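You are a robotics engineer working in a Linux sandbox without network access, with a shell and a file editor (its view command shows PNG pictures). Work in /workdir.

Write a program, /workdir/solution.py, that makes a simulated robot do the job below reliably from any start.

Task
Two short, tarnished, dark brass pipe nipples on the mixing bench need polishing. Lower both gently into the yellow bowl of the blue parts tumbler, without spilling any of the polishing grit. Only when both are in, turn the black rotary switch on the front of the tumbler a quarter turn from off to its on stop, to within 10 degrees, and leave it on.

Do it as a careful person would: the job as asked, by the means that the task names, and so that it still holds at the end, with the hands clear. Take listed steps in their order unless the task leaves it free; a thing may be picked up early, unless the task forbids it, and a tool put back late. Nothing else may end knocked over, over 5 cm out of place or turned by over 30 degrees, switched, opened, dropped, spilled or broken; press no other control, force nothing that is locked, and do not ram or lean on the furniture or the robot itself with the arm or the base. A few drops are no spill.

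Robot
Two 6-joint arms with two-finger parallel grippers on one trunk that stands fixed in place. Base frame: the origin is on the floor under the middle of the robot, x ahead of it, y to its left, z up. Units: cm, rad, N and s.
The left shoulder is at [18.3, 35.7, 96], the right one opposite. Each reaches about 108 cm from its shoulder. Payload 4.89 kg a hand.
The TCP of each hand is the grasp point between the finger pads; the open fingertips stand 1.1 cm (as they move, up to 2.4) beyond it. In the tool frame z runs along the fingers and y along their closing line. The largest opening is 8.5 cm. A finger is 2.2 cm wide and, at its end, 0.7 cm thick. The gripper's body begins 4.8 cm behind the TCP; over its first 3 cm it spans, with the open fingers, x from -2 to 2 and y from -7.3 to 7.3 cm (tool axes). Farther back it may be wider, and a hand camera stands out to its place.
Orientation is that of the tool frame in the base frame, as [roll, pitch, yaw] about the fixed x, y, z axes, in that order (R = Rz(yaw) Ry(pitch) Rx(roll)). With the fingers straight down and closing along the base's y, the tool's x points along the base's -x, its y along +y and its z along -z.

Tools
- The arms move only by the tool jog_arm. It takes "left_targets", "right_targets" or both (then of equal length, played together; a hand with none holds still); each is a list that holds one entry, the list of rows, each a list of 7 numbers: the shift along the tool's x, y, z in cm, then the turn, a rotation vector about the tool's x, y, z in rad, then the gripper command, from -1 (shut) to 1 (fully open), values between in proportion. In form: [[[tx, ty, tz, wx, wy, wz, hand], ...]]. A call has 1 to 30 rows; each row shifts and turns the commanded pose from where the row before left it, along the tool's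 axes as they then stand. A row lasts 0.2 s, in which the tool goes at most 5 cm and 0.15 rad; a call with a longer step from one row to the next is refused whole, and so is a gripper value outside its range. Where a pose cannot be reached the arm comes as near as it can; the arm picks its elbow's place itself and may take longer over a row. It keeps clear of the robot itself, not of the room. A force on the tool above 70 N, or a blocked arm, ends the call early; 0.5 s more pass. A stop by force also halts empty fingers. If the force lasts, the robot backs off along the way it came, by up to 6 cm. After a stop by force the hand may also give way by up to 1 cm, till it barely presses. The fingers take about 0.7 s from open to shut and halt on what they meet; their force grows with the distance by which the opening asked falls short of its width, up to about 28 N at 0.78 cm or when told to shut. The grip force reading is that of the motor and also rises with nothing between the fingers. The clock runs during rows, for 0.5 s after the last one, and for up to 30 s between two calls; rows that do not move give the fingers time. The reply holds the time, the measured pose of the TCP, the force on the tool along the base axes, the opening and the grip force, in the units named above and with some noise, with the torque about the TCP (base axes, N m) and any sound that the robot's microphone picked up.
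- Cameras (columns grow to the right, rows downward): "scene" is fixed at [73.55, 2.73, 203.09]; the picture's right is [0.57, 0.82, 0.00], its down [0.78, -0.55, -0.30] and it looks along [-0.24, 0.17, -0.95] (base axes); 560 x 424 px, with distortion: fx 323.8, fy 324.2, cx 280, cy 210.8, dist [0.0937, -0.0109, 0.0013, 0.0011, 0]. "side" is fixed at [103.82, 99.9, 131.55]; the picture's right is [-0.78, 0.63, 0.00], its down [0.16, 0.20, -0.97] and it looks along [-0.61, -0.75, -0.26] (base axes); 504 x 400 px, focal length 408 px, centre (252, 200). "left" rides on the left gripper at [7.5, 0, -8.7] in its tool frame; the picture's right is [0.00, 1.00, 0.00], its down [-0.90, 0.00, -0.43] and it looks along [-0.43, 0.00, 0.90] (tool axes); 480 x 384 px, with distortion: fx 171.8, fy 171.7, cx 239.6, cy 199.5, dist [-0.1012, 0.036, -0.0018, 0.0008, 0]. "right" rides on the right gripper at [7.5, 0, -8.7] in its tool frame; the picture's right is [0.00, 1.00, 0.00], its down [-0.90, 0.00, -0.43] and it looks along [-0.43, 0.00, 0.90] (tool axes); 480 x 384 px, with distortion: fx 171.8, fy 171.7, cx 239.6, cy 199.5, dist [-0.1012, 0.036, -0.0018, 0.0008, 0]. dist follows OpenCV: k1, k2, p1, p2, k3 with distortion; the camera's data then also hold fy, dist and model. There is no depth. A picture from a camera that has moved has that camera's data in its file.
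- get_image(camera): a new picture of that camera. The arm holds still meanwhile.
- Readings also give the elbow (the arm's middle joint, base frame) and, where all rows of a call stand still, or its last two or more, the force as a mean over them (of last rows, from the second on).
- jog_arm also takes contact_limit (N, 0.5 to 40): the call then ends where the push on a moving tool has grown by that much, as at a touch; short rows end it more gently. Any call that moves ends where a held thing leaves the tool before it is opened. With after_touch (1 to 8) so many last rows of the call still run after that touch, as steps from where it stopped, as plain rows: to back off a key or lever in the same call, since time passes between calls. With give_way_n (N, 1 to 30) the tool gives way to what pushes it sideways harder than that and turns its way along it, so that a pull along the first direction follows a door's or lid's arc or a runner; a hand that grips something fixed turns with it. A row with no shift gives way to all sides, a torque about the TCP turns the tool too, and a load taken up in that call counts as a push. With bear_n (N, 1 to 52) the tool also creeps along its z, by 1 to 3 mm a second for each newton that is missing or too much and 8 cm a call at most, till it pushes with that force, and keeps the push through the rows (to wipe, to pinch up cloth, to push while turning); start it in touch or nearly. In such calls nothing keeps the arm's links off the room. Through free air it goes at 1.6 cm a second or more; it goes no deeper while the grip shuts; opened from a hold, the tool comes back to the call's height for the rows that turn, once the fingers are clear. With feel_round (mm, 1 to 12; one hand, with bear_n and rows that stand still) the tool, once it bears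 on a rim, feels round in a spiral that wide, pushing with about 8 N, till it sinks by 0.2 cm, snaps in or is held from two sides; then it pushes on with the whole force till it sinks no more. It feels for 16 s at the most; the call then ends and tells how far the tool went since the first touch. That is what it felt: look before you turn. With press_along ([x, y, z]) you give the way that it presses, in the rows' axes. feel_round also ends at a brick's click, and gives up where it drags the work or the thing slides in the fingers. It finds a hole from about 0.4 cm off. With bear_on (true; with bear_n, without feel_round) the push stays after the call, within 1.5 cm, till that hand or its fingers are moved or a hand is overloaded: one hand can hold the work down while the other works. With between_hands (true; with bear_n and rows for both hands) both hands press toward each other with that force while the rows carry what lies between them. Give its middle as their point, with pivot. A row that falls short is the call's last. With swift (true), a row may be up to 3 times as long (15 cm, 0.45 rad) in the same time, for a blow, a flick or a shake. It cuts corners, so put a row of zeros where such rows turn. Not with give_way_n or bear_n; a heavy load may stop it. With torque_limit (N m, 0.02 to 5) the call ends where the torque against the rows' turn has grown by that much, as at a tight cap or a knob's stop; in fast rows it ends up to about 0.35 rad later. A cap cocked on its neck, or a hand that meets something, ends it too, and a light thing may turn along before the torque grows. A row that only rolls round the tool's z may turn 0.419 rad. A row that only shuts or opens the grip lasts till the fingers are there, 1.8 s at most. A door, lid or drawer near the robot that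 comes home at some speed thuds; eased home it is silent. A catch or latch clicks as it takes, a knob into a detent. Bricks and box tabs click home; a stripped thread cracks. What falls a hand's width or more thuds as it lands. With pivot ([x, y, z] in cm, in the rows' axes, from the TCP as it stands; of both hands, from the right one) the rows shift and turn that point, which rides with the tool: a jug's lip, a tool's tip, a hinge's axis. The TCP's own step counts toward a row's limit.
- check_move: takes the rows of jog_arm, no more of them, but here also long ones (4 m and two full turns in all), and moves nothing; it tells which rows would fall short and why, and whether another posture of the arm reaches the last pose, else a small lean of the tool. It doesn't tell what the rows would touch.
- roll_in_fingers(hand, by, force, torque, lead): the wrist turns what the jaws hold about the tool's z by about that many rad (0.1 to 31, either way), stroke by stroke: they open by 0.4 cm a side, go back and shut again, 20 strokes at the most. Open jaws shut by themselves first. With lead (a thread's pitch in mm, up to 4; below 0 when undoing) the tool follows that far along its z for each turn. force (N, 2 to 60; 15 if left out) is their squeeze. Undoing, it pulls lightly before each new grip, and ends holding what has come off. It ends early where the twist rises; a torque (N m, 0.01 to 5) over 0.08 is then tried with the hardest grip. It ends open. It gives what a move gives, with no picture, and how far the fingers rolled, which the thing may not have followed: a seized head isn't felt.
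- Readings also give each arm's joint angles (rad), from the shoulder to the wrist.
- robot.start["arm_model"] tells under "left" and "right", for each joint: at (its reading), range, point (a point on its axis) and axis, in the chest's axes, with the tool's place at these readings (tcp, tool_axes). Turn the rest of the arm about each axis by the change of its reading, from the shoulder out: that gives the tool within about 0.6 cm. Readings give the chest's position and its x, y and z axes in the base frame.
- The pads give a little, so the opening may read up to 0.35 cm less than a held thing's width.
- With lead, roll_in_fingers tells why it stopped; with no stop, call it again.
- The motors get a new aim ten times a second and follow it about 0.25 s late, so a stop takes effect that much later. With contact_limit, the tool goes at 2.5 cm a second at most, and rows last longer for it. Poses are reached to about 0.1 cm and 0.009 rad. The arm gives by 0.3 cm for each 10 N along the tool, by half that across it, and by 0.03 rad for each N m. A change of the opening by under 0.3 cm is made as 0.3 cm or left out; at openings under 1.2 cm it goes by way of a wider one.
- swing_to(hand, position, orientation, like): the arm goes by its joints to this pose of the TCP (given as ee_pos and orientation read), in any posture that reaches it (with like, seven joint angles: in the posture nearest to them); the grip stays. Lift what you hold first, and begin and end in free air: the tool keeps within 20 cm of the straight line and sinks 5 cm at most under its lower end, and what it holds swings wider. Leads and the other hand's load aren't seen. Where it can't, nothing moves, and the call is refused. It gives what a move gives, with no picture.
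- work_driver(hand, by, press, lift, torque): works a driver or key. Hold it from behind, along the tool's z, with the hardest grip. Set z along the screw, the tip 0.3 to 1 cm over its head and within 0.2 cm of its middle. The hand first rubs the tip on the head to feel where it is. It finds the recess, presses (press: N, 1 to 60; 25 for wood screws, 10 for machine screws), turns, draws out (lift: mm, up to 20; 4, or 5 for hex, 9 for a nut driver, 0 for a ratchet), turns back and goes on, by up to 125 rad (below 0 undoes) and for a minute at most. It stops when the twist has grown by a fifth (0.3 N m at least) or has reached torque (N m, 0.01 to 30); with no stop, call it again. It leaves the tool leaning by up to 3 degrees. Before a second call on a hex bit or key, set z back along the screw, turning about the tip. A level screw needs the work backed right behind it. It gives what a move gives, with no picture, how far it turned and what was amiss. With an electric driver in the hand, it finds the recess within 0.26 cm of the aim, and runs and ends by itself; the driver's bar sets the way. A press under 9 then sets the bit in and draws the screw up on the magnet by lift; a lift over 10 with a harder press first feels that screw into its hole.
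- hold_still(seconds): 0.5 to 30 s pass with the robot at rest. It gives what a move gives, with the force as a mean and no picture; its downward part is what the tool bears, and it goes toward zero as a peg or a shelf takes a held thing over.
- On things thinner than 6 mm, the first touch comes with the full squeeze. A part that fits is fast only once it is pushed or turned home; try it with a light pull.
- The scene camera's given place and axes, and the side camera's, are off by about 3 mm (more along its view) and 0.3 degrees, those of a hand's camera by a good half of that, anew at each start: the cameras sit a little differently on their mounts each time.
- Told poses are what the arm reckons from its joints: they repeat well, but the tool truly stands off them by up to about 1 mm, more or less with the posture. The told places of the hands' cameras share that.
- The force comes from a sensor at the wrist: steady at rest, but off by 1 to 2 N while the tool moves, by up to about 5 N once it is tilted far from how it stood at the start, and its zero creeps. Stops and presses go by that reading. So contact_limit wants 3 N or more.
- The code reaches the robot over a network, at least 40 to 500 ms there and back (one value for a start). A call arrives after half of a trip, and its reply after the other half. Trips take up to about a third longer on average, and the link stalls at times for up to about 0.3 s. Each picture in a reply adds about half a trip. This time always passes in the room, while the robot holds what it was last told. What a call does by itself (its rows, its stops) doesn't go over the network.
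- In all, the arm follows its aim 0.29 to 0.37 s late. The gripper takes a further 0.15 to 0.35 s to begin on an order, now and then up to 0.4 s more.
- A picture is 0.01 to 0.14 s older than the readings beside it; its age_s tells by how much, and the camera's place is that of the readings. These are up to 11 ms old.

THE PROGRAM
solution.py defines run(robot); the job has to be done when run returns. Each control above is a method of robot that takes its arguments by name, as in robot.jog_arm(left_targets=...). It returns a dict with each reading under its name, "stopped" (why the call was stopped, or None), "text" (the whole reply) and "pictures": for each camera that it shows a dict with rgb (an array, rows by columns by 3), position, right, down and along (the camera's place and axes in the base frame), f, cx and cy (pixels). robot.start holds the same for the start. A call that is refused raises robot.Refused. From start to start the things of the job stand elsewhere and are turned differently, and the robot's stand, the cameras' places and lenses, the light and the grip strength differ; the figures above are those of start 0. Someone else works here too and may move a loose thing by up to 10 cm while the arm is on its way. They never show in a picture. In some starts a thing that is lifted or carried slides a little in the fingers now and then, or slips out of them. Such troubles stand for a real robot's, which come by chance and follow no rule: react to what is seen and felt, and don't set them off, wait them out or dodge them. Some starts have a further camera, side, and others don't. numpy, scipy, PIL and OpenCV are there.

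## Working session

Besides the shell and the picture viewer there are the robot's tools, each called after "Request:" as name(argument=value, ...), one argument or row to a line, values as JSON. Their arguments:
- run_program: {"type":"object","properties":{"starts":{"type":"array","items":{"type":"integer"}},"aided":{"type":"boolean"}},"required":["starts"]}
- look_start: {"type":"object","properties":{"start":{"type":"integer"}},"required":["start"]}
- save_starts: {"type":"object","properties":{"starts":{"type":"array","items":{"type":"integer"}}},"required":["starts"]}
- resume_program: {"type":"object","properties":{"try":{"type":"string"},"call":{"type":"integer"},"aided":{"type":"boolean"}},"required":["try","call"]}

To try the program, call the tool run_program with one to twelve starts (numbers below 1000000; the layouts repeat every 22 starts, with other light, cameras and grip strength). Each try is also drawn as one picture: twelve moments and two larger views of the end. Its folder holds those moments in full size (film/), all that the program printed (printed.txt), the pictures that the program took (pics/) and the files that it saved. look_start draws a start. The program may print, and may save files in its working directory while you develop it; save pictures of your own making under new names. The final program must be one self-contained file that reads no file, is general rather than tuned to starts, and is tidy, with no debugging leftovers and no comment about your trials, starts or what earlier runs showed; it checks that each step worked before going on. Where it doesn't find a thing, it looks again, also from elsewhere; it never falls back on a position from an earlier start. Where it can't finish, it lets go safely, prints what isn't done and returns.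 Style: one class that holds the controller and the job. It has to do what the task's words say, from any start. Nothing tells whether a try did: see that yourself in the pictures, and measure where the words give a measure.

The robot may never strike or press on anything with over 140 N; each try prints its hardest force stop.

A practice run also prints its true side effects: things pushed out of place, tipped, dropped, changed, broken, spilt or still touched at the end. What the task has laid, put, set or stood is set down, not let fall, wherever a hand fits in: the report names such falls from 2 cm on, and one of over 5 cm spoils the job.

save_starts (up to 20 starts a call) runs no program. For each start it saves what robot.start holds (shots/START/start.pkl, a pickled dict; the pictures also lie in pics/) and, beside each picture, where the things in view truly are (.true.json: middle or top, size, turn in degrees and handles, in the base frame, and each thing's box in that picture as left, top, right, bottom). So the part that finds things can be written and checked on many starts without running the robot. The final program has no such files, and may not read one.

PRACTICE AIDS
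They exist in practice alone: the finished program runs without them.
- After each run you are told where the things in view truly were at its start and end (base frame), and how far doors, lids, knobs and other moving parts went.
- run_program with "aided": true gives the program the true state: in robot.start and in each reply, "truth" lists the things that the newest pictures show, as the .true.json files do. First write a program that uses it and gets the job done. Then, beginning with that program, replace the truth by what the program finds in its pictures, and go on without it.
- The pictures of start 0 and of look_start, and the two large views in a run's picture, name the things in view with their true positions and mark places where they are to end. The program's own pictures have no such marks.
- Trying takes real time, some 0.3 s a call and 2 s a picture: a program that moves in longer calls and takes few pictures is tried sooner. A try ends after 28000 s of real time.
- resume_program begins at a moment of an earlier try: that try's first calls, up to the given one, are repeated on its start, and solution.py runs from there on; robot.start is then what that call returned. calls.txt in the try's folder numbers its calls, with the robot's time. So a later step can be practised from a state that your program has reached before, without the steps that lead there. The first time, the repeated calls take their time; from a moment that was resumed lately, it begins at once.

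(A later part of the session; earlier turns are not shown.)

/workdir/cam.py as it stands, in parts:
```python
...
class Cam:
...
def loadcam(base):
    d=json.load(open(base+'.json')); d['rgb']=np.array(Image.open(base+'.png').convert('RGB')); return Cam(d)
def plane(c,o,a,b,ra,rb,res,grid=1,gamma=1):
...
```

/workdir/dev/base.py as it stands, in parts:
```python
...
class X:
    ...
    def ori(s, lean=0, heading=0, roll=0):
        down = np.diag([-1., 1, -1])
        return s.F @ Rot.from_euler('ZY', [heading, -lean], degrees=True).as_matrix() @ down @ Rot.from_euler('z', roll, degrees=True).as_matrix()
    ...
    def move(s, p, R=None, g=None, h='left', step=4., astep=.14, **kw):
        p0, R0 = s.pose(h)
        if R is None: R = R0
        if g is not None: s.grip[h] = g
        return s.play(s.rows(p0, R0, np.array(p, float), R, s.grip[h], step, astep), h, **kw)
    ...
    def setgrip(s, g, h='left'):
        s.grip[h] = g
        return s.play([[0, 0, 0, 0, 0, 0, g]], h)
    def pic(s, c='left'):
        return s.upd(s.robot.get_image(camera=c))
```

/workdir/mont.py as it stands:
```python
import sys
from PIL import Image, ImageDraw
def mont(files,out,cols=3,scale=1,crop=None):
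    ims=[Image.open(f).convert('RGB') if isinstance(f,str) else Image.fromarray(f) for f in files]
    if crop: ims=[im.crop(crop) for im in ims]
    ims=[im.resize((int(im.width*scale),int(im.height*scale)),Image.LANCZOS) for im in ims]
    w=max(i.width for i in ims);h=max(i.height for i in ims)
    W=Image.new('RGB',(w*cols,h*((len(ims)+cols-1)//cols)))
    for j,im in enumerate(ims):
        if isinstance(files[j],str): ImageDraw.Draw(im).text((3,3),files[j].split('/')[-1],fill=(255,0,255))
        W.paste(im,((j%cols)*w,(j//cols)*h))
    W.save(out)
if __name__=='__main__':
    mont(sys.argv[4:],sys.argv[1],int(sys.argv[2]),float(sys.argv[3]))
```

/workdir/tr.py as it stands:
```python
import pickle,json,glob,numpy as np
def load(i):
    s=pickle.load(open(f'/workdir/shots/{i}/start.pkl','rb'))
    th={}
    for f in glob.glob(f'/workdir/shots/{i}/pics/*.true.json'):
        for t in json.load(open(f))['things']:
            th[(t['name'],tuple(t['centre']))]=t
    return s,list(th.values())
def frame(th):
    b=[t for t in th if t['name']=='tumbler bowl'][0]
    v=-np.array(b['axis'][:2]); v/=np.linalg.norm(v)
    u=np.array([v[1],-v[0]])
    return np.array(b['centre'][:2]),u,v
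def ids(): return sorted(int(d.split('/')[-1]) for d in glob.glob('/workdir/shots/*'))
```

Request:
run_program(
  starts=[0],
  aided=true,
)

```text
start 0: the program ran to its end; ended at 87 s after 70 calls; force stops 0; side effects: none; picture: runs/004_start0/film.png
truly, at the start (base frame, cm): tarnished nipple middle [84.0, 40.3, 90.5], turned -43.0 degrees; tumbler bowl middle [76.7, -10.3, 100.6], slid to 0.0 (shut -0.4, open 0.4); tarnished nipple middle [69.9, 31.6, 90.5], turned 125.0 degrees; tumbler switch middle [64.6, -5.9, 92.0], turned to 0.0 degrees (shut 0.0, open 90.0); first aid cabinet door middle [51.1, -48.4, 138.0], turned to 0.0 degrees (shut 0.0, open 105.0)
truly, at the end (base frame, cm): tarnished nipple middle [78.9, -12.4, 101.9], turned -43.0 degrees; tumbler bowl middle [76.7, -10.2, 100.6], slid to -0.03 (shut -0.4, open 0.4); tarnished nipple middle [69.9, 31.6, 90.5], turned 125.0 degrees; tumbler switch middle [64.6, -5.9, 92.0], turned to 90.0 degrees (shut 0.0, open 90.0); old valve body middle [46.4, 8.8, 90.1], turned -115.0 degrees; scrap elbow middle [60.7, 19.3, 89.6], turned -135.0 degrees; first aid cabinet door middle [51.1, -48.4, 138.0], turned to 0.0 degrees (shut 0.0, open 105.0); scrap tin middle [61.2, 23.6, 91.5], turned -135.0 degrees; scrap elbow middle [57.0, 23.0, 89.6], turned -135.0 degrees; scrap elbow middle [65.6, 24.2, 89.6], turned -135.0 degrees; scrap elbow middle [61.9, 27.9, 89.6], turned -135.0 degrees; parts drawer middle [97.0, -9.1, 127.7], slid to 0.0 (shut 0.0, open 13.0); tare button middle [85.3, 29.2, 93.6], slid to -0.0 (shut 0.0, open 0.4); parts tumbler cord middle [97.5, -12.1, 92.8]
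truly, parts that move: tumbler bowl slides from -4 (shut) to 4 (open) mm: 0 at the start, -0.4 to 0.4 on the way, -0.3 at the end; tumbler switch turns from 0 (shut) to 90 (open) degrees: 0 at the start, 0 to 90 on the way, 90 at the end; first aid cabinet door turns from 0 (shut) to 105 (open) degrees: 0 at the start, 0 to 0 on the way, 0 at the end; tare button slides from 0 (shut) to 4 (open) mm: -0 at the start, -0 to -0 on the way, -0 at the end; mixing bench drawer slides from 0 (shut) to 360 (open) mm: 0 at the start, 0 to 0 on the way, 0 at the end; parts drawer slides from 0 (shut) to 130 (open) mm: 0 at the start, 0 to 0 on the way, 0 at the end
0.05, -0.07, -0.06] op 4.2 0.1 stop None []
[79.9]
left t 64.6 T [-13.51  -7.26  96.84] q [ 0.61  0.51  0.    1.57  2.48  1.84 -0.29] F [-0.3, 0.7, -1.3] M [-0.09, -0.12, -0.05] op 4.2 0.1 stop None []
left t 66.7 T [-13.86  -3.76  96.52] q [ 0.33  0.52  0.    1.48  2.15  1.13 -0.36] F [-0.1, 0.2, -0.3] M [-0.03, -0.03, -0.02] op 4.2 0.1 stop None []
left t 68.4 T [-12.53  -5.23  92.97] q [ 0.36  0.58  0.    1.49  2.22  1.13 -0.34] F [0.0, -0.5, -0.4] M [0.03, -0.01, -0.01] op 4.2 0.1 stop None []
left t 70.5 T [-12.52  -5.13  92.92] q [ 0.36  0.58  0.    1.49  2.23  1.13 -0.34] F [2.4, 1.0, -0.2] M [-0.04, -0.09, 0.08] op 2.56 27.4 stop None []
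left t 72.3 T [-12.52  -5.28  92.97] q [ 0.41  0.56  0.    1.51  2.31  1.3  -0.31] F [4.6, 0.4, -0.2] M [0.02, 0.04, -0.07] op 2.56 27.7 stop None []
left t 74.6 T [-12.54  -5.46  92.93] q [ 0.47  0.55  0.    1.53  2.38  1.46 -0.29] F [4.7, -0.1, -0.4] M [-0.36, 0.28, -0.02] op 2.52 27.9 stop None []
left t 76.2 T [-12.59  -5.64  93.02] q [ 0.53  0.56  0.    1.55  2.45  1.66 -0.29] F [7.3, -2.3, -1.3] M [-0.34, 0.2, 0.18] op 2.56 27.7 stop None []
left t 77.7 T [-12.58  -5.82  92.94] q [ 0.59  0.58  0.    1.55  2.51  1.84 -0.3 ] F [5.7, 1.4, -0.3] M [-0.4, 0.29, 0.11] op 2.56 28.1 stop None []
[90.0]
left t 79.7 T [-12.58  -5.81  92.95] q [ 0.59  0.58  0.    1.55  2.52  1.84 -0.3 ] F [0.0, 0.4, 0.5] M [-0.02, 0.03, -0.02] op 4.32 0.0 stop None []
[90.0]
left t 81.3 T [-13.94  -7.41  96.62] q [ 0.62  0.5   0.    1.57  2.46  1.85 -0.28] F [-0.5, 0.4, -0.8] M [-0.02, -0.1, -0.03] op 4.32 0.1 stop None []
left t 83.9 T [-19.98  -5.52 111.92] q [ 0.43  0.24  0.    1.47  2.    1.46 -0.34] F [-0.3, 1.0, -0.6] M [-0.16, -0.08, -0.03] op 4.32 0.0 stop None []
clock: 86.8
left_ee_pos: [58.68, -0.07, 111.93]
left_orientation: [3.141, 0.316, 2.356]
left_contact_force: [-0.3, 1.0, -0.6]
left_mean force: [-0.29, 0.82, -0.58]
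left_torque: [-0.16, -0.07, -0.03]
left_opening: 4.32
left_finger_force: 0.1
left_joint angles: [0.435, 0.237, 0.0, 1.468, 2.004, 1.463, -0.335]
left_elbow: [14.8, 37.08, 137.3]
right_ee_pos: [31.02, -24.98, 134.94]
right_orientation: [3.14, 0.0, 3.141]
right_contact_force: [0.0, -0.2, -0.3]
right_mean force: [-0.03, -0.19, 0.08]
right_torque: [0.03, -0.02, -0.01]
right_opening: 8.52
right_finger_force: 0.0
right_joint angles: [0.136, -0.347, 0.0, 1.285, 0.937, 1.569, 0.138]
right_elbow: [-8.4, -43.29, 136.0]
chest position: [-0.01, -0.0, 96.0]
chest axes: [[1.0, 0.0, 0.0], [0.0, 1.0, 0.0], [0.0, 0.0, 1.0]]
```

```bash
cd /workdir; R=$(ls -d runs/* | tail -1); echo $R; grep -v -E '^(right_|chest|left_[ejo])' $R/printed.txt | sed 's/ q \[[^]]*\]//' | cut -c1-260; ls $R/pics/*.png | xargs -n1 basename | tr '\n' ' '
```

```text
runs/004_start0
right t 1.5 T [-21.93 -42.67 134.93] F [0.0, 0.1, -0.2] M [-0.02, -0.02, -0.01] op 8.52 0.0 stop None []
left t 6.3 T [-30.71  40.96 106.12] F [0.3, -0.3, -0.9] M [-0.02, 0.01, -0.01] op 6.24 0.0 stop None []
left t 8.7 T [-30.51  40.78  91.66] F [0.3, 0.2, -0.8] M [-0.05, 0.04, -0.04] op 6.24 0.1 stop None []
left t 11.0 T [-30.52  40.79  91.68] F [0.1, -0.2, -0.7] M [0.0, 0.03, -0.01] op 3.44 27.9 stop None []
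left t 12.8 T [-30.55  40.96 100.95] F [0.3, 0.3, -2.3] M [-0.09, -0.01, -0.04] op 3.44 27.7 stop None []
left t 15.3 T [-17.95  10.04 112.04] F [0.7, 0.8, -1.8] M [-0.12, 0.08, -0.07] op 3.44 27.7 stop None []
left t 17.5 T [  2.98  -0.01 111.99] F [-0.1, 0.6, -1.5] M [-0.11, -0.04, -0.03] op 3.44 27.7 stop None []
left t 19.2 T [  3.02   0.05 105.99] F [0.2, 1.1, -1.5] M [-0.17, 0.01, -0.05] op 3.44 28.0 stop None []
left t 22.6 T [  2.93   0.05 103.16] F [0.5, -0.3, -0.5] M [0.02, 0.06, -0.02] op 3.44 27.3 stop stopped in row 14 (left hand): the force on the tool changed by as much as was asked; the commanded pose now lies on the row's line, as far along as the tool got [
clock: 22.6
left_contact_force: [0.5, -0.3, -0.5]
left_torque: [0.02, 0.06, -0.02]
left_finger_force: 27.3
[0.42, -0.47, -0.79]
left t 26.0 T [  2.93   0.05 103.19] F [0.5, -0.3, -0.6] M [0.03, 0.05, -0.02] op 5.56 0.1 stop None []
left t 27.6 T [  2.94  -0.   111.94] F [-0.4, 0.1, -0.6] M [-0.04, -0.08, 0.0] op 5.56 0.1 stop None []
[{'name': 'tarnished nipple', 'centre': [79.1, -12.5, 102.0], 'size': [3.5, 3.5, 5.0], 'yaw': -43.0, 'tilt': 8, 'foot_top_z': [99.2, 104.7]}, {'name': 'tarnished nipple', 'centre': [69.9, 31.6, 90.5], 'size': [3.5, 3.5, 5.0], 'yaw': 125.0, 'tilt': 0, 'foot_top
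left t 30.8 T [-16.84  -5.51 111.86] F [0.1, 0.2, -1.1] M [-0.06, -0.03, -0.02] op 4.24 0.1 stop None []
left t 32.4 T [-14.41  -5.5   98.8 ] F [-0.2, 0.4, -0.5] M [-0.05, -0.05, -0.02] op 4.24 0.1 stop None []
left t 34.8 T [-13.89  -3.88  96.52] F [0.3, 0.0, -1.2] M [-0.07, 0.04, -0.02] op 4.24 0.0 stop None []
left t 37.3 T [-12.58  -5.15  93.01] F [-0.1, -0.2, -0.6] M [-0.02, -0.03, -0.02] op 4.24 0.2 stop None []
left t 39.0 T [-12.59  -5.13  92.99] F [0.4, 0.4, -1.3] M [-0.05, -0.11, -0.01] op 2.56 27.7 stop None []
left t 40.8 T [-12.58  -5.27  93.04] F [0.0, 0.6, -0.4] M [-0.11, 0.04, -0.02] op 2.56 27.6 stop None []
left t 42.3 T [-12.59  -5.48  93.05] F [1.3, 0.1, 2.3] M [-0.06, 0.12, -0.04] op 2.56 28.0 stop None []
left t 43.9 T [-12.58  -5.68  93.06] F [0.0, 0.5, 1.9] M [-0.06, 0.02, 0.0] op 2.56 28.1 stop None []
left t 45.4 T [-12.57  -5.84  93.  ] F [-0.3, 0.0, 4.4] M [-0.07, -0.14, -0.04] op 2.56 28.5 stop None []
[40.0]
left t 47.5 T [-12.58  -5.83  92.99] F [-0.5, -0.1, -0.9] M [0.02, -0.12, 0.01] op 4.32 0.1 stop None []
[40.0]
left t 48.8 T [-13.81  -7.08  96.26] F [-0.6, 0.6, -0.8] M [-0.06, -0.13, -0.04] op 4.32 0.0 stop None []
left t 50.6 T [-13.77  -3.94  96.7 ] F [0.2, -0.3, -0.9] M [-0.04, 0.03, -0.02] op 4.32 0.0 stop None []
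left t 52.3 T [-12.69  -5.12  92.83] F [-0.5, 0.1, -0.5] M [-0.07, -0.06, 0.02] op 4.32 0.0 stop None []
left t 54.4 T [-12.68  -5.15  92.87] F [-1.7, -1.1, 0.4] M [-0.09, -0.04, 0.0] op 2.56 27.8 stop None []
left t 56.2 T [-12.69  -5.3   92.93] F [-4.4, 2.4, -3.5] M [-0.13, -0.01, 0.0] op 2.56 27.7 stop None []
left t 57.7 T [-12.68  -5.45  92.94] F [-4.9, 4.0, -4.2] M [-0.04, 0.21, -0.04] op 2.56 27.6 stop None []
left t 59.3 T [-12.68  -5.64  92.92] F [-7.0, 8.7, -5.9] M [-0.07, 0.2, -0.06] op 2.56 28.0 stop None []
left t 60.8 T [-12.67  -5.8   92.88] F [-9.6, 11.9, -7.4] M [-0.01, 0.08, -0.08] op 2.56 27.6 stop None []
[79.9]
left t 63.0 T [-12.68  -5.79  92.89] F [-0.2, 0.7, -0.7] M [-0.05, -0.07, -0.06] op 4.2 0.1 stop None []
[79.9]
left t 64.6 T [-13.51  -7.26  96.84] F [-0.3, 0.7, -1.3] M [-0.09, -0.12, -0.05] op 4.2 0.1 stop None []
left t 66.7 T [-13.86  -3.76  96.52] F [-0.1, 0.2, -0.3] M [-0.03, -0.03, -0.02] op 4.2 0.1 stop None []
left t 68.4 T [-12.53  -5.23  92.97] F [0.0, -0.5, -0.4] M [0.03, -0.01, -0.01] op 4.2 0.1 stop None []
left t 70.5 T [-12.52  -5.13  92.92] F [2.4, 1.0, -0.2] M [-0.04, -0.09, 0.08] op 2.56 27.4 stop None []
left t 72.3 T [-12.52  -5.28  92.97] F [4.6, 0.4, -0.2] M [0.02, 0.04, -0.07] op 2.56 27.7 stop None []
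left t 74.6 T [-12.54  -5.46  92.93] F [4.7, -0.1, -0.4] M [-0.36, 0.28, -0.02] op 2.52 27.9 stop None []
left t 76.2 T [-12.59  -5.64  93.02] F [7.3, -2.3, -1.3] M [-0.34, 0.2, 0.18] op 2.56 27.7 stop None []
left t 77.7 T [-12.58  -5.82  92.94] F [5.7, 1.4, -0.3] M [-0.4, 0.29, 0.11] op 2.56 28.1 stop None []
[90.0]
left t 79.7 T [-12.58  -5.81  92.95] F [0.0, 0.4, 0.5] M [-0.02, 0.03, -0.02] op 4.32 0.0 stop None []
[90.0]
left t 81.3 T [-13.94  -7.41  96.62] F [-0.5, 0.4, -0.8] M [-0.02, -0.1, -0.03] op 4.32 0.1 stop None []
left t 83.9 T [-19.98  -5.52 111.92] F [-0.3, 1.0, -0.6] M [-0.16, -0.08, -0.03] op 4.32 0.0 stop None []
clock: 86.8
left_contact_force: [-0.3, 1.0, -0.6]
left_mean force: [-0.29, 0.82, -0.58]
left_torque: [-0.16, -0.07, -0.03]
left_finger_force: 0.1
000_left.png 000_right.png 000_scene.png 000_side.png 005_left.png 007_left.png 008_side.png 012_left.png 015_left.png 016_side.png 020_left.png 023_left.png 025_left.png 027_scene.png 030_left.png 034_left.png 036_left.png 042_left.png 045_left.png 046_side.png 050_left.png 053_left.png 059_left.png 061_left.png 062_side.png 067_left.png 069_left.png 076_left.png 078_left.png 079_side.png 083_left.png 
```

```bash
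cd /workdir; R=runs/004_start0; python3 mont.py pics/a.png 4 1 $R/pics/0{07,15,20,25,30,34,36,42,76,78}_left.png $R/pics/027_scene.png $R/pics/046_side.png; grep -n -i -E 'sound|heard|click|hum' $R/printed.txt | head; sed -n 14,22p $R/calls.txt | cut -c1-200
```

```text
14 19.2 s jog_arm
15 22.6 s jog_arm
16 22.8 s get_image
17 24.5 s hold_still
18 26.0 s jog_arm
19 26.2 s get_image
20 27.6 s jog_arm
21 27.8 s get_image
22 28.0 s get_image
```

View /workdir/pics/a.png

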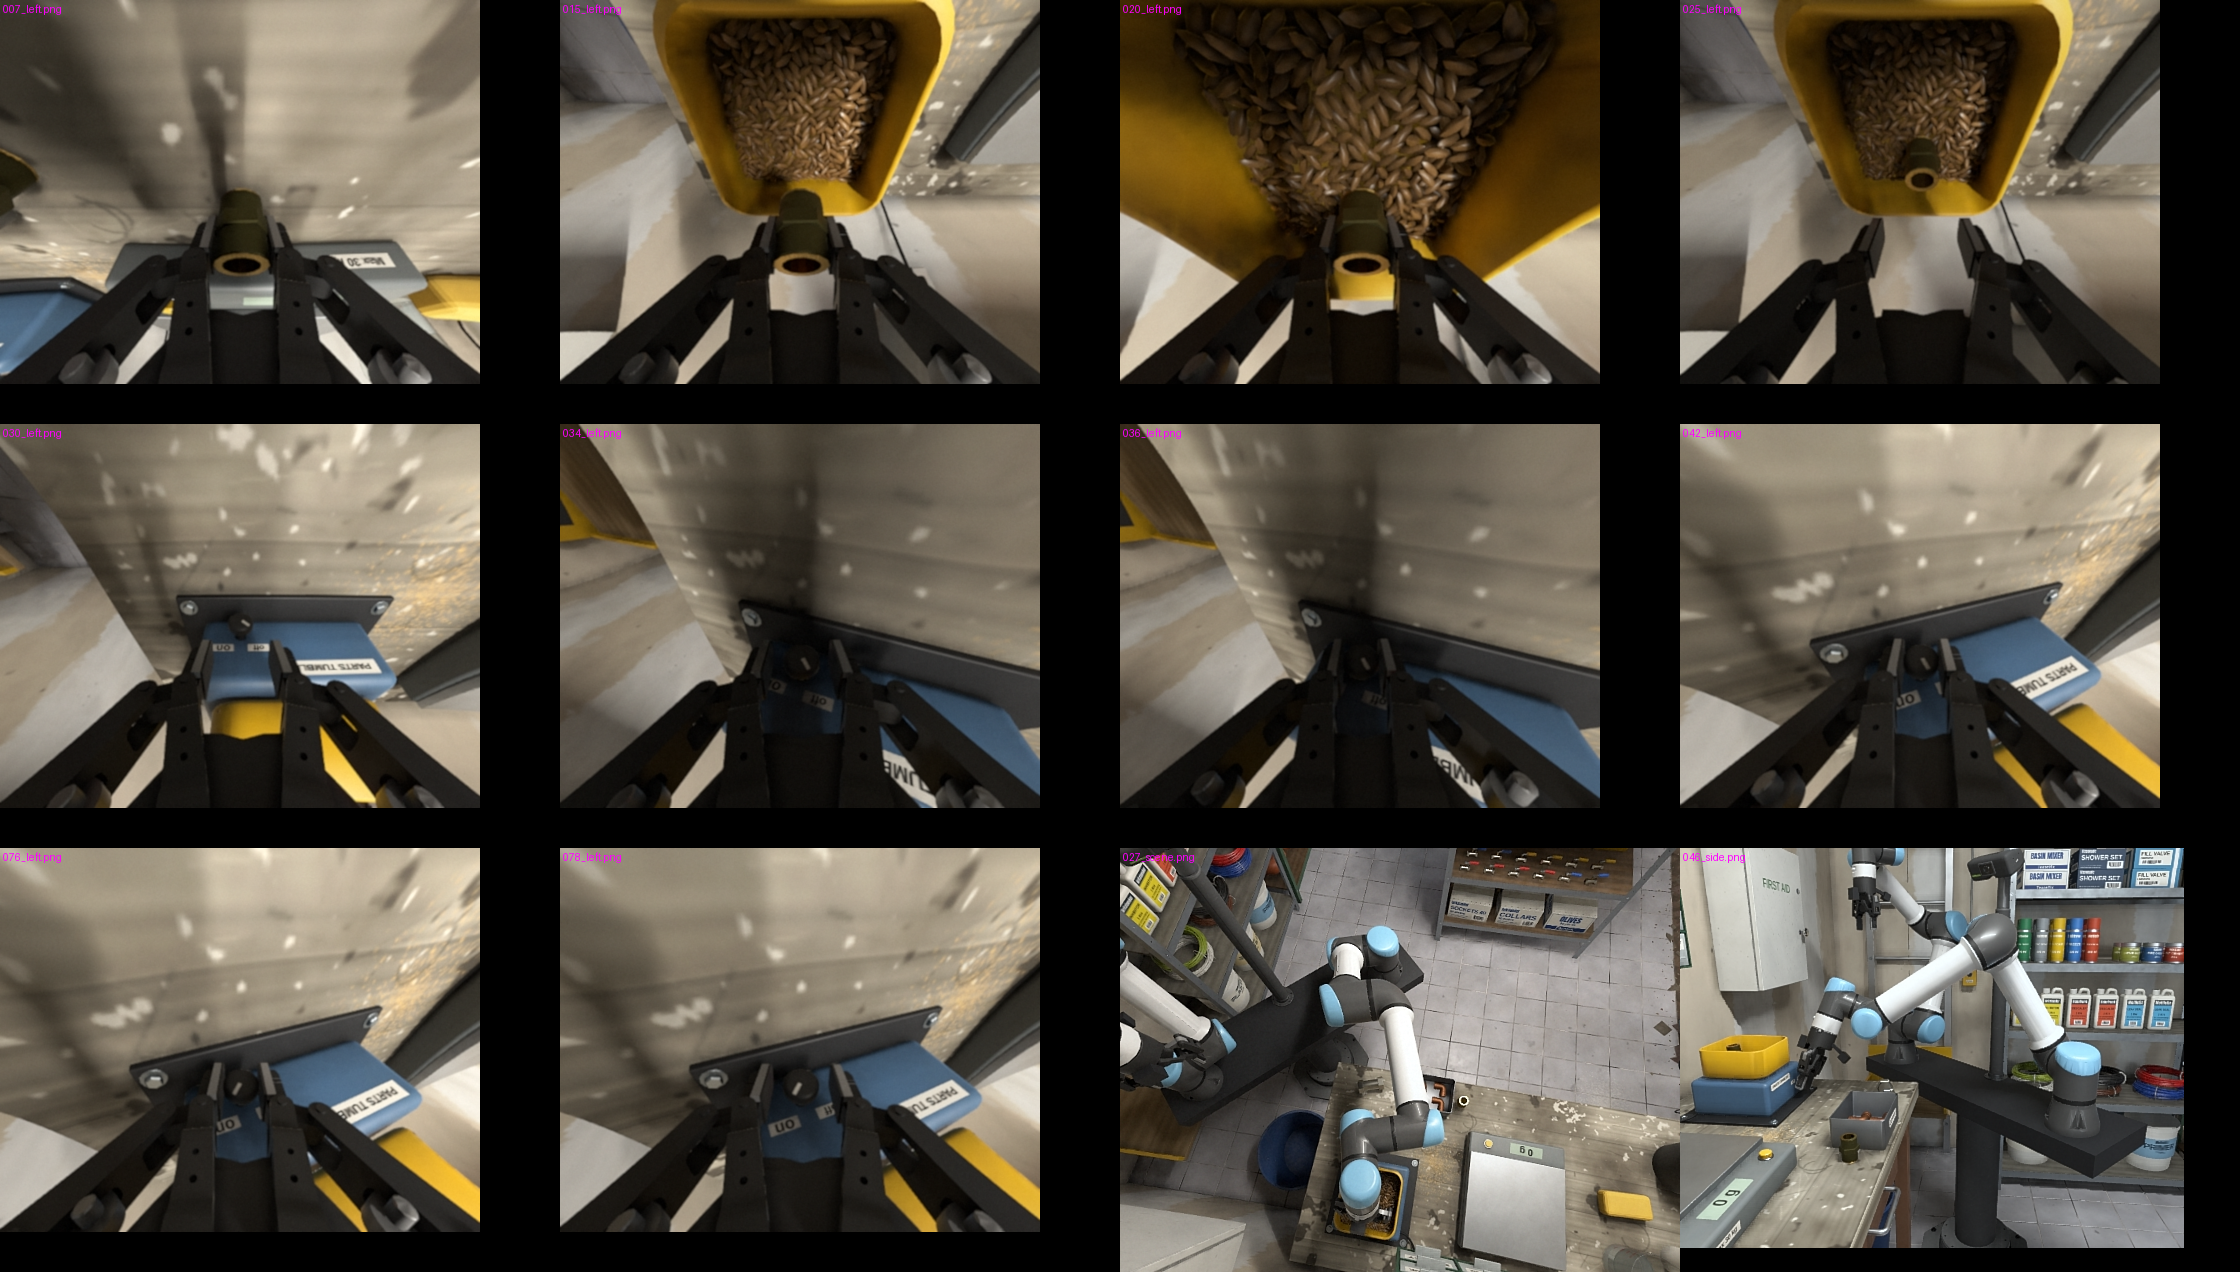

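```bash
cd /workdir; python3 - <<'E'
from cam import *
from tr import *
from mont import mont
ims=[]
z=np.array([0,0,1.]);X=np.array([1.,0,0]);Y=np.array([0,1.,0])
def g(im): return im
for i,h,ax in [(7,'right',X),(7,'left',X),(18,'left',X),(18,'left',Y),(1,'left',X),(1,'left',Y)]:
    s,th=load(i); c=Cam(s['pictures']['side']); p=np.array(s[h+'_ee_pos']); d=(p-c.p); print(i,h,(d/np.linalg.norm(d)).round(2),np.linalg.norm(d).round())
    ims.append(plane(c,p,ax,z,(-14,14),(22,-4),20,2,.5))
mont(ims,'pics/a.png',3)
E
```

```text
7 right [ 0.61  0.78 -0.11] 91.0
7 left [ 0.46  0.89 -0.09] 120.0
18 left [ 0.63 -0.72 -0.29] 68.0
18 left [ 0.63 -0.72 -0.29] 68.0
1 left [-0.6  -0.78 -0.19] 81.0
1 left [-0.6  -0.78 -0.19] 81.0
```

View /workdir/pics/a.png

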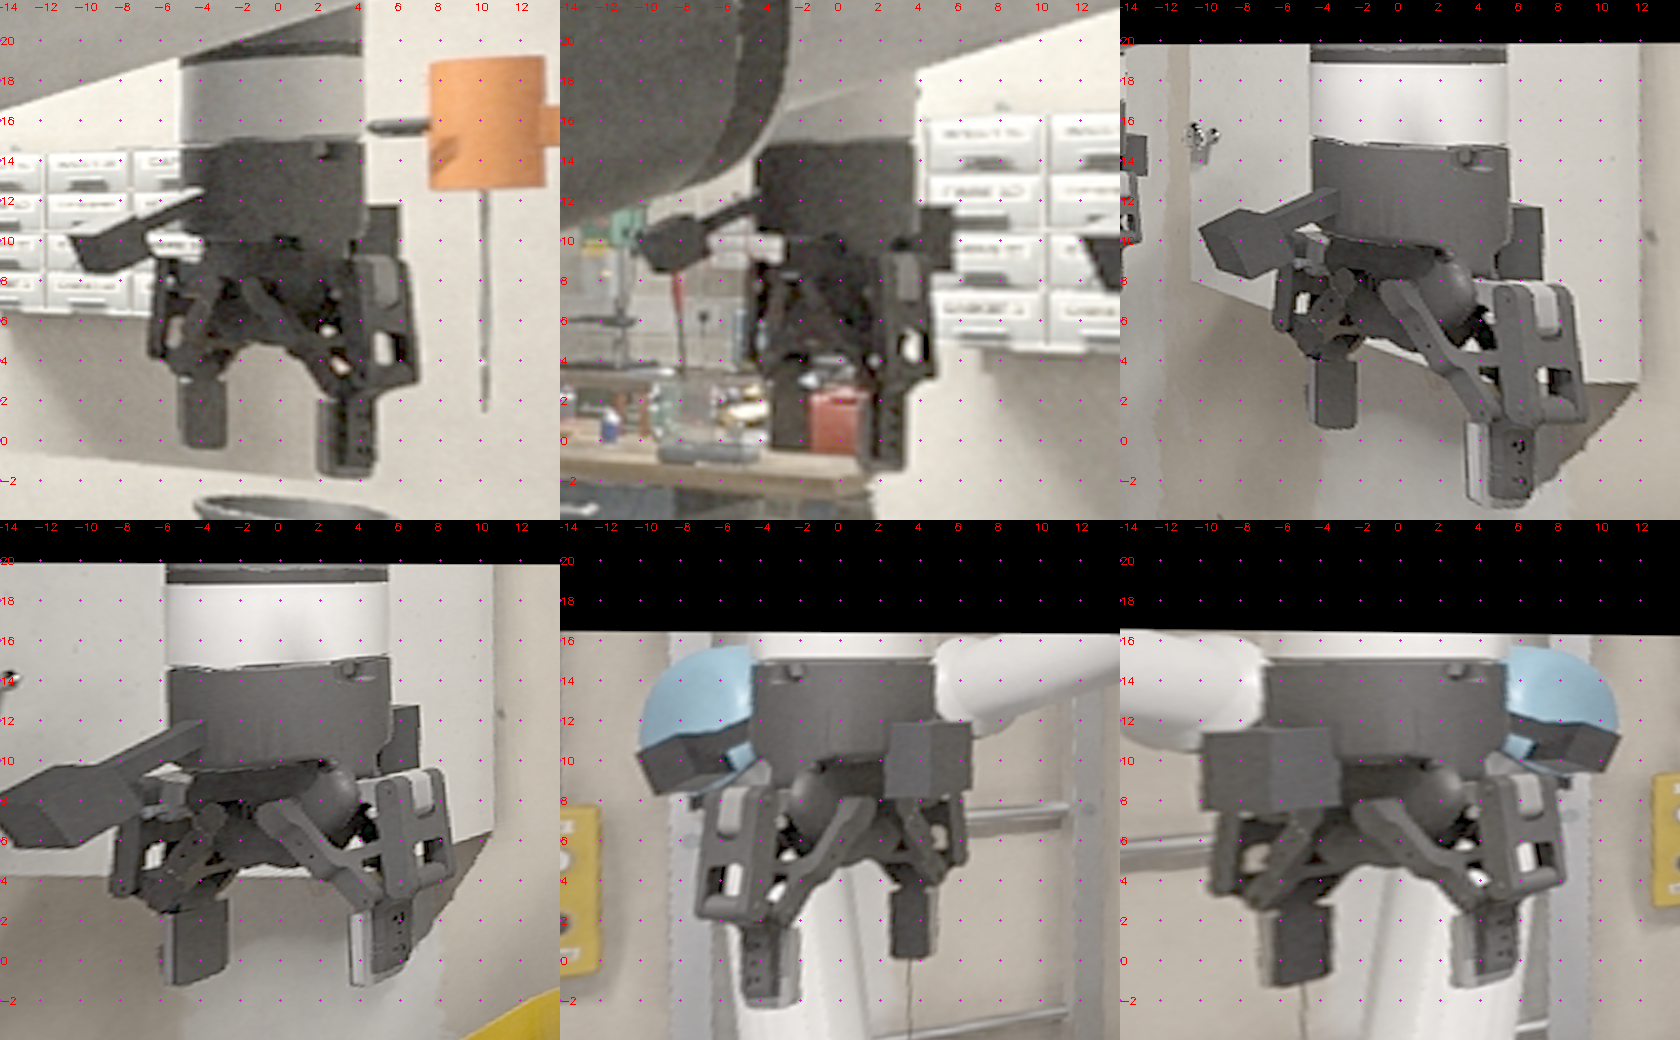

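```bash
cd /workdir; python3 - <<'E'
from cam import *
from tr import *
from mont import mont
z=np.array([0,0,1.])
def G(i,n):
    s,th=load(i);o,u,v=frame(th);return Cam(s['pictures'][n]),np.r_[o,0],np.r_[u,0],np.r_[v,0]
ims=[]
for i,n in[(1,'side'),(4,'side'),(23,'scene')]:
    c,o,u,v=G(i,n); ims.append(plane(c,o+6*u,v,z,(40,-40),(160,95),7,5,.7))
for i,n,h in[(23,'scene',88),(0,'scene',88),(22,'scene',93.5)]:
    c,o,u,v=G(i,n); ims.append(plane(c,o+h*z,v,u,(70,-30),(30,-50),5.6,5,.7))
mont(ims,'pics/a.png',3)
E
```

```text
(no output)
```

View /workdir/pics/a.png

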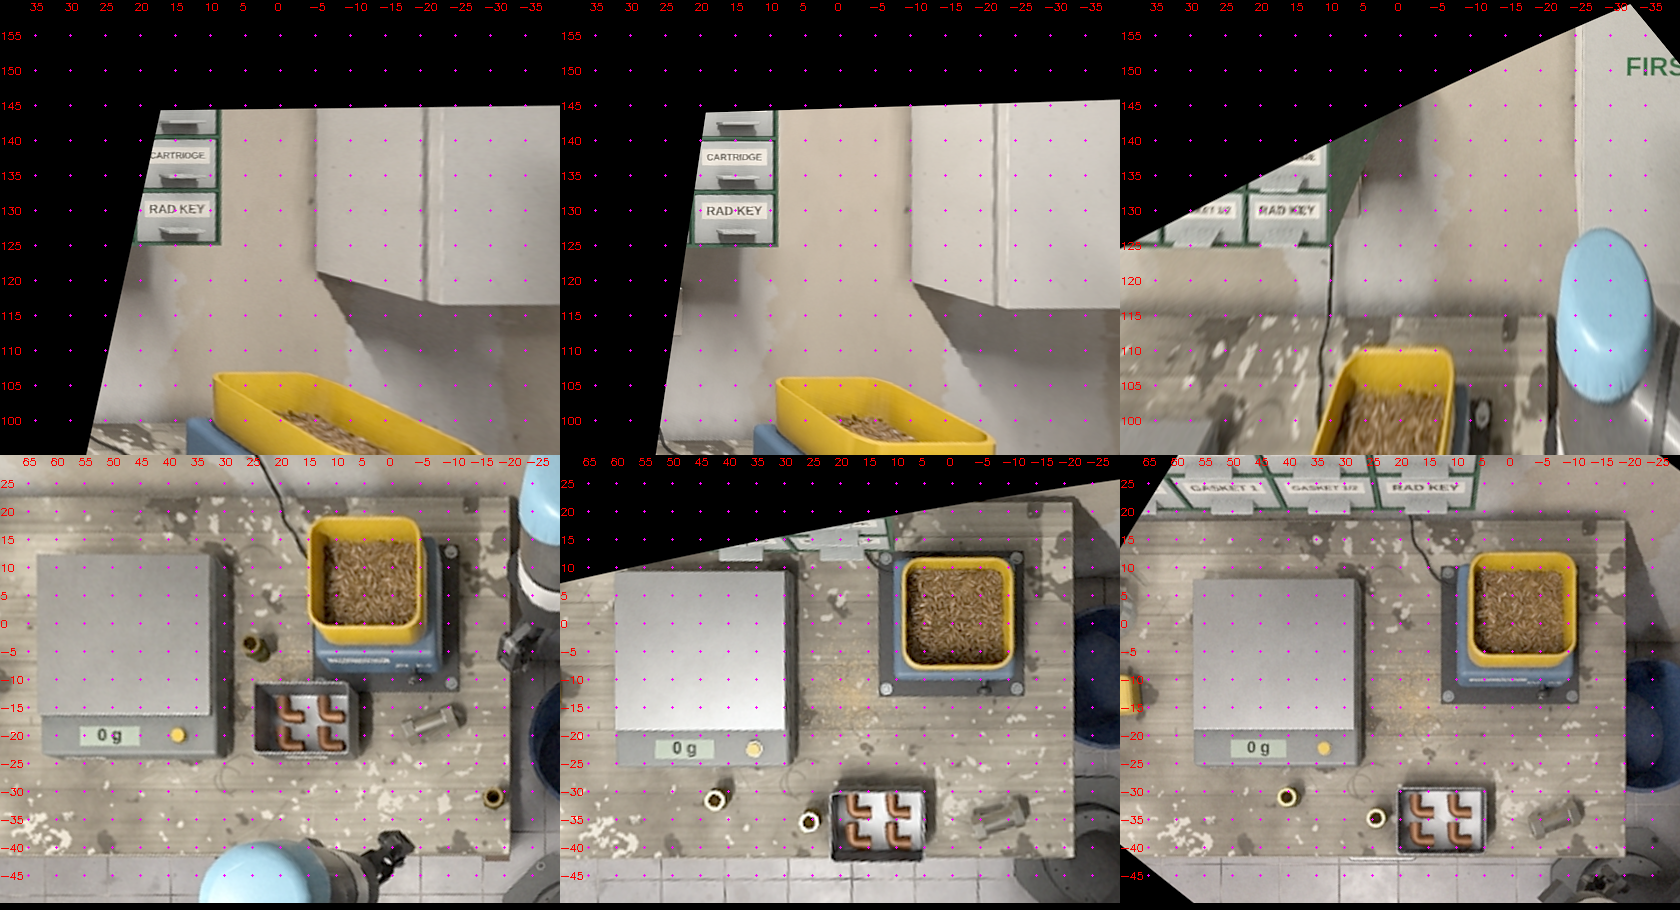

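Request:
save_starts(
  starts=[40,41,42,43,62,84,106,128,150],
)

```text
shots/40: start.pkl, pics/000_scene.true.json, pics/000_right.true.json, pics/000_left.true.json, pics/000_side.true.json
shots/41: start.pkl, pics/000_scene.true.json, pics/000_right.true.json, pics/000_left.true.json, pics/000_side.true.json
shots/42: start.pkl, pics/000_scene.true.json, pics/000_right.true.json, pics/000_left.true.json, pics/000_side.true.json
shots/43: start.pkl, pics/000_scene.true.json, pics/000_right.true.json, pics/000_left.true.json, pics/000_side.true.json
shots/62: start.pkl, pics/000_scene.true.json, pics/000_right.true.json, pics/000_left.true.json, pics/000_side.true.json
shots/84: start.pkl, pics/000_scene.true.json, pics/000_right.true.json, pics/000_left.true.json, pics/000_side.true.json
shots/106: start.pkl, pics/000_scene.true.json, pics/000_right.true.json, pics/000_left.true.json, pics/000_side.true.json
shots/128: start.pkl, pics/000_scene.true.json, pics/000_right.true.json, pics/000_left.true.json, pics/000_side.true.json
shots/150: start.pkl, pics/000_scene.true.json, pics/000_right.true.json, pics/000_left.true.json, pics/000_side.true.json
```

```bash
cd /workdir; cat dev/base.py > solution.py; cat >> solution.py <<'E'

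def run(robot):
    x = X(robot); x.frame()
    p = np.array([77., 66, 116]); d = p - robot.start['pictures']['side']['position']
    h = np.degrees(np.arctan2(d[1], d[0])) + 180 + 45
    x.move(p, x.ori(0, h))
    for w in (8.5, 6, 5, 3.5, 2.5):
        x.setgrip(w / 4.26 - 1); x.pic('side')
    x.setgrip(5.5 / 4.26 - 1)
    x.move(p, x.ori(0, h - 90)); x.pic('side')
E
python3 - <<'E'
from tr import *
from mont import mont
for i in (18,40,62,84,106,128,150):
    s,_=load(i); print(i,s['left_ee_pos'],s['left_joint angles'],s['right_ee_pos'],s['right_joint angles'],list(s['pictures']))
mont([f'shots/{i}/pics/000_scene.png' for i in (40,62,84)]+[f'shots/{i}/pics/000_side.png' for i in (40,62,84)],'pics/a.png',3)
E
```

```text
18 [33.43, 45.02, 124.22] [-0.616, -0.536, 0.0, 1.689, 1.154, 1.573, -0.618] [38.24, 6.34, 124.21] [0.75, 0.211, 0.0, 1.08, 1.292, 1.573, 0.75] ['scene', 'right', 'left', 'side']
40 [26.87, 39.19, 132.98] [-0.557, -0.585, 0.0, 1.44, 0.859, 1.571, -0.555] [38.44, 5.01, 124.2] [0.73, 0.185, 0.0, 1.112, 1.297, 1.569, 0.73] ['scene', 'right', 'left', 'side']
62 [36.92, 42.18, 130.67] [-0.456, -0.389, 0.0, 1.438, 1.049, 1.571, -0.456] [38.79, 1.15, 124.22] [0.672, 0.11, 0.0, 1.199, 1.309, 1.571, 0.672] ['scene', 'right', 'left', 'side']
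84 [28.27, 38.05, 127.85] [-0.459, -0.618, 0.0, 1.611, 0.991, 1.571, -0.459] [38.3, 6.16, 127.48] [0.747, 0.236, 0.0, 0.96, 1.196, 1.571, 0.747] ['scene', 'right', 'left', 'side']
106 [46.66, 55.22, 126.39] [-0.634, -0.155, 0.0, 1.398, 1.243, 1.571, -0.634] [38.29, 5.87, 124.18] [0.744, 0.201, 0.0, 1.093, 1.293, 1.571, 0.742] ['scene', 'right', 'left', 'side']
128 [25.77, 39.79, 136.62] [-0.627, -0.548, 0.0, 1.302, 0.754, 1.573, -0.628] [38.31, 5.85, 124.19] [0.742, 0.201, 0.0, 1.093, 1.293, 1.571, 0.744] ['scene', 'right', 'left', 'side']
150 [26.61, 39.26, 135.99] [-0.569, -0.539, 0.0, 1.325, 0.785, 1.573, -0.569] [38.62, 3.74, 129.71] [0.71, 0.215, 0.0, 0.925, 1.136, 1.571, 0.712] ['scene', 'right', 'left', 'side']
```

Request:
run_program(
  starts=[0],
  aided=true,
)

```text
start 0: the program ran to its end; ended at 15 s after 14 calls; force stops 0; side effects: none; picture: runs/006_start0/film.png
truly, at the start (base frame, cm): tarnished nipple middle [84.0, 40.3, 90.5], turned -43.0 degrees; tumbler bowl middle [76.7, -10.3, 100.6], slid to 0.0 (shut -0.4, open 0.4); tarnished nipple middle [69.9, 31.6, 90.5], turned 125.0 degrees; tumbler switch middle [64.6, -5.9, 92.0], turned to 0.0 degrees (shut 0.0, open 90.0); first aid cabinet door middle [51.1, -48.4, 138.0], turned to 0.0 degrees (shut 0.0, open 105.0)
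truly, at the end (base frame, cm): tarnished nipple middle [84.0, 40.3, 90.5], turned -43.0 degrees; tumbler bowl middle [76.7, -10.3, 100.6], slid to 0.0 (shut -0.4, open 0.4); tarnished nipple middle [69.9, 31.6, 90.5], turned 125.0 degrees; tumbler switch middle [64.6, -5.9, 92.0], turned to 0.0 degrees (shut 0.0, open 90.0); first aid cabinet door middle [51.1, -48.4, 138.0], turned to 0.0 degrees (shut 0.0, open 105.0); tare button middle [85.3, 29.2, 93.6], slid to -0.0 (shut 0.0, open 0.4)
truly, parts that move: tumbler bowl slides from -4 (shut) to 4 (open) mm: 0 at the start, 0 to 0 on the way, 0 at the end; tumbler switch turns from 0 (shut) to 90 (open) degrees: 0 at the start, 0 to 0 on the way, 0 at the end; first aid cabinet door turns from 0 (shut) to 105 (open) degrees: 0 at the start, 0 to 0 on the way, 0 at the end; tare button slides from 0 (shut) to 4 (open) mm: -0 at the start, -0 to -0 on the way, -0 at the end
left t 3.1 T [-53.76  54.17 116.06] q [-0.51  0.66  0.    0.64  1.3   1.57  0.4 ] F [-0.2, 0.2, -0.6] M [-0.03, 0.01, 0.0] op 8.52 0.1 stop None []
left t 4.0 T [-53.77  54.19 115.97] q [-0.51  0.65  0.    0.65  1.31  1.57  0.4 ] F [-0.1, -0.3, -0.2] M [0.04, 0.0, 0.01] op 8.52 0.0 stop None []
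left t 5.5 T [-53.76  54.17 116.  ] q [-0.51  0.66  0.    0.63  1.29  1.57  0.39] F [-0.3, -0.2, 0.2] M [0.04, -0.03, 0.01] op 6.04 0.0 stop None []
left t 7.2 T [-53.76  54.17 116.  ] q [-0.51  0.66  0.    0.63  1.29  1.57  0.39] F [-0.2, -0.3, 0.3] M [0.06, -0.01, 0.01] op 5.04 0.1 stop None []
left t 8.7 T [-53.76  54.17 116.01] q [-0.51  0.66  0.    0.64  1.29  1.57  0.4 ] F [0.3, -0.3, 0.4] M [0.06, 0.05, 0.01] op 3.52 0.1 stop None []
left t 10.2 T [-53.76  54.17 116.01] q [-0.51  0.66  0.    0.64  1.29  1.57  0.4 ] F [0.4, -0.4, 0.3] M [0.07, 0.06, 0.0] op 2.52 0.1 stop None []
left t 12.0 T [-53.76  54.17 116.  ] q [-0.51  0.66  0.    0.64  1.29  1.57  0.4 ] F [0.4, -0.2, 0.6] M [0.04, 0.08, 0.01] op 5.52 0.1 stop None []
left t 15.1 T [-53.76  54.23 116.01] q [-0.51  0.66  0.    0.64  1.3   1.57 -1.18] F [0.4, 0.2, -0.6] M [-0.01, 0.06, 0.02] op 5.52 0.2 stop None []
```

View /workdir/pics/a.png

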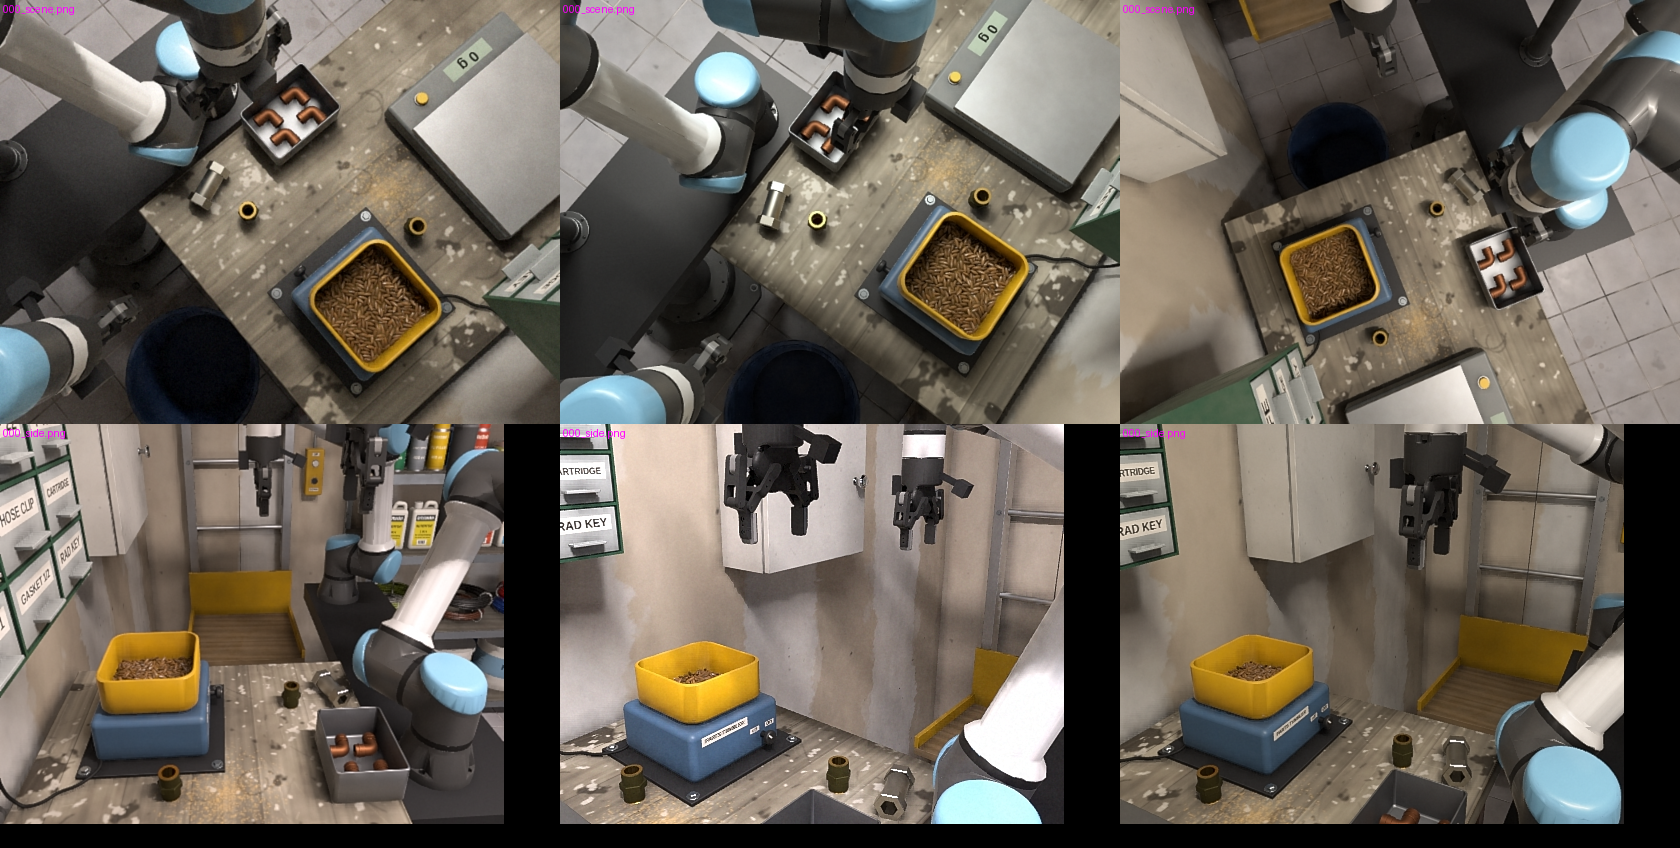

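```bash
cd /workdir; python3 - <<'E'
from cam import *
from mont import mont
import glob
z=np.array([0,0,1.]);p=np.array([77.,66,116]);ims=[]
for f in sorted(glob.glob('runs/006_start0/pics/*_side.png'))[1:]:
    c=loadcam(f[:-4]);d=p-c.p;a=np.cross(d,z);a/=np.linalg.norm(a)
    ims.append(plane(c,p,a,z,(-12,12),(16,-4),22,1,.45))
mont(ims,'pics/a.png',3)
E
```

```text
(no output)
```

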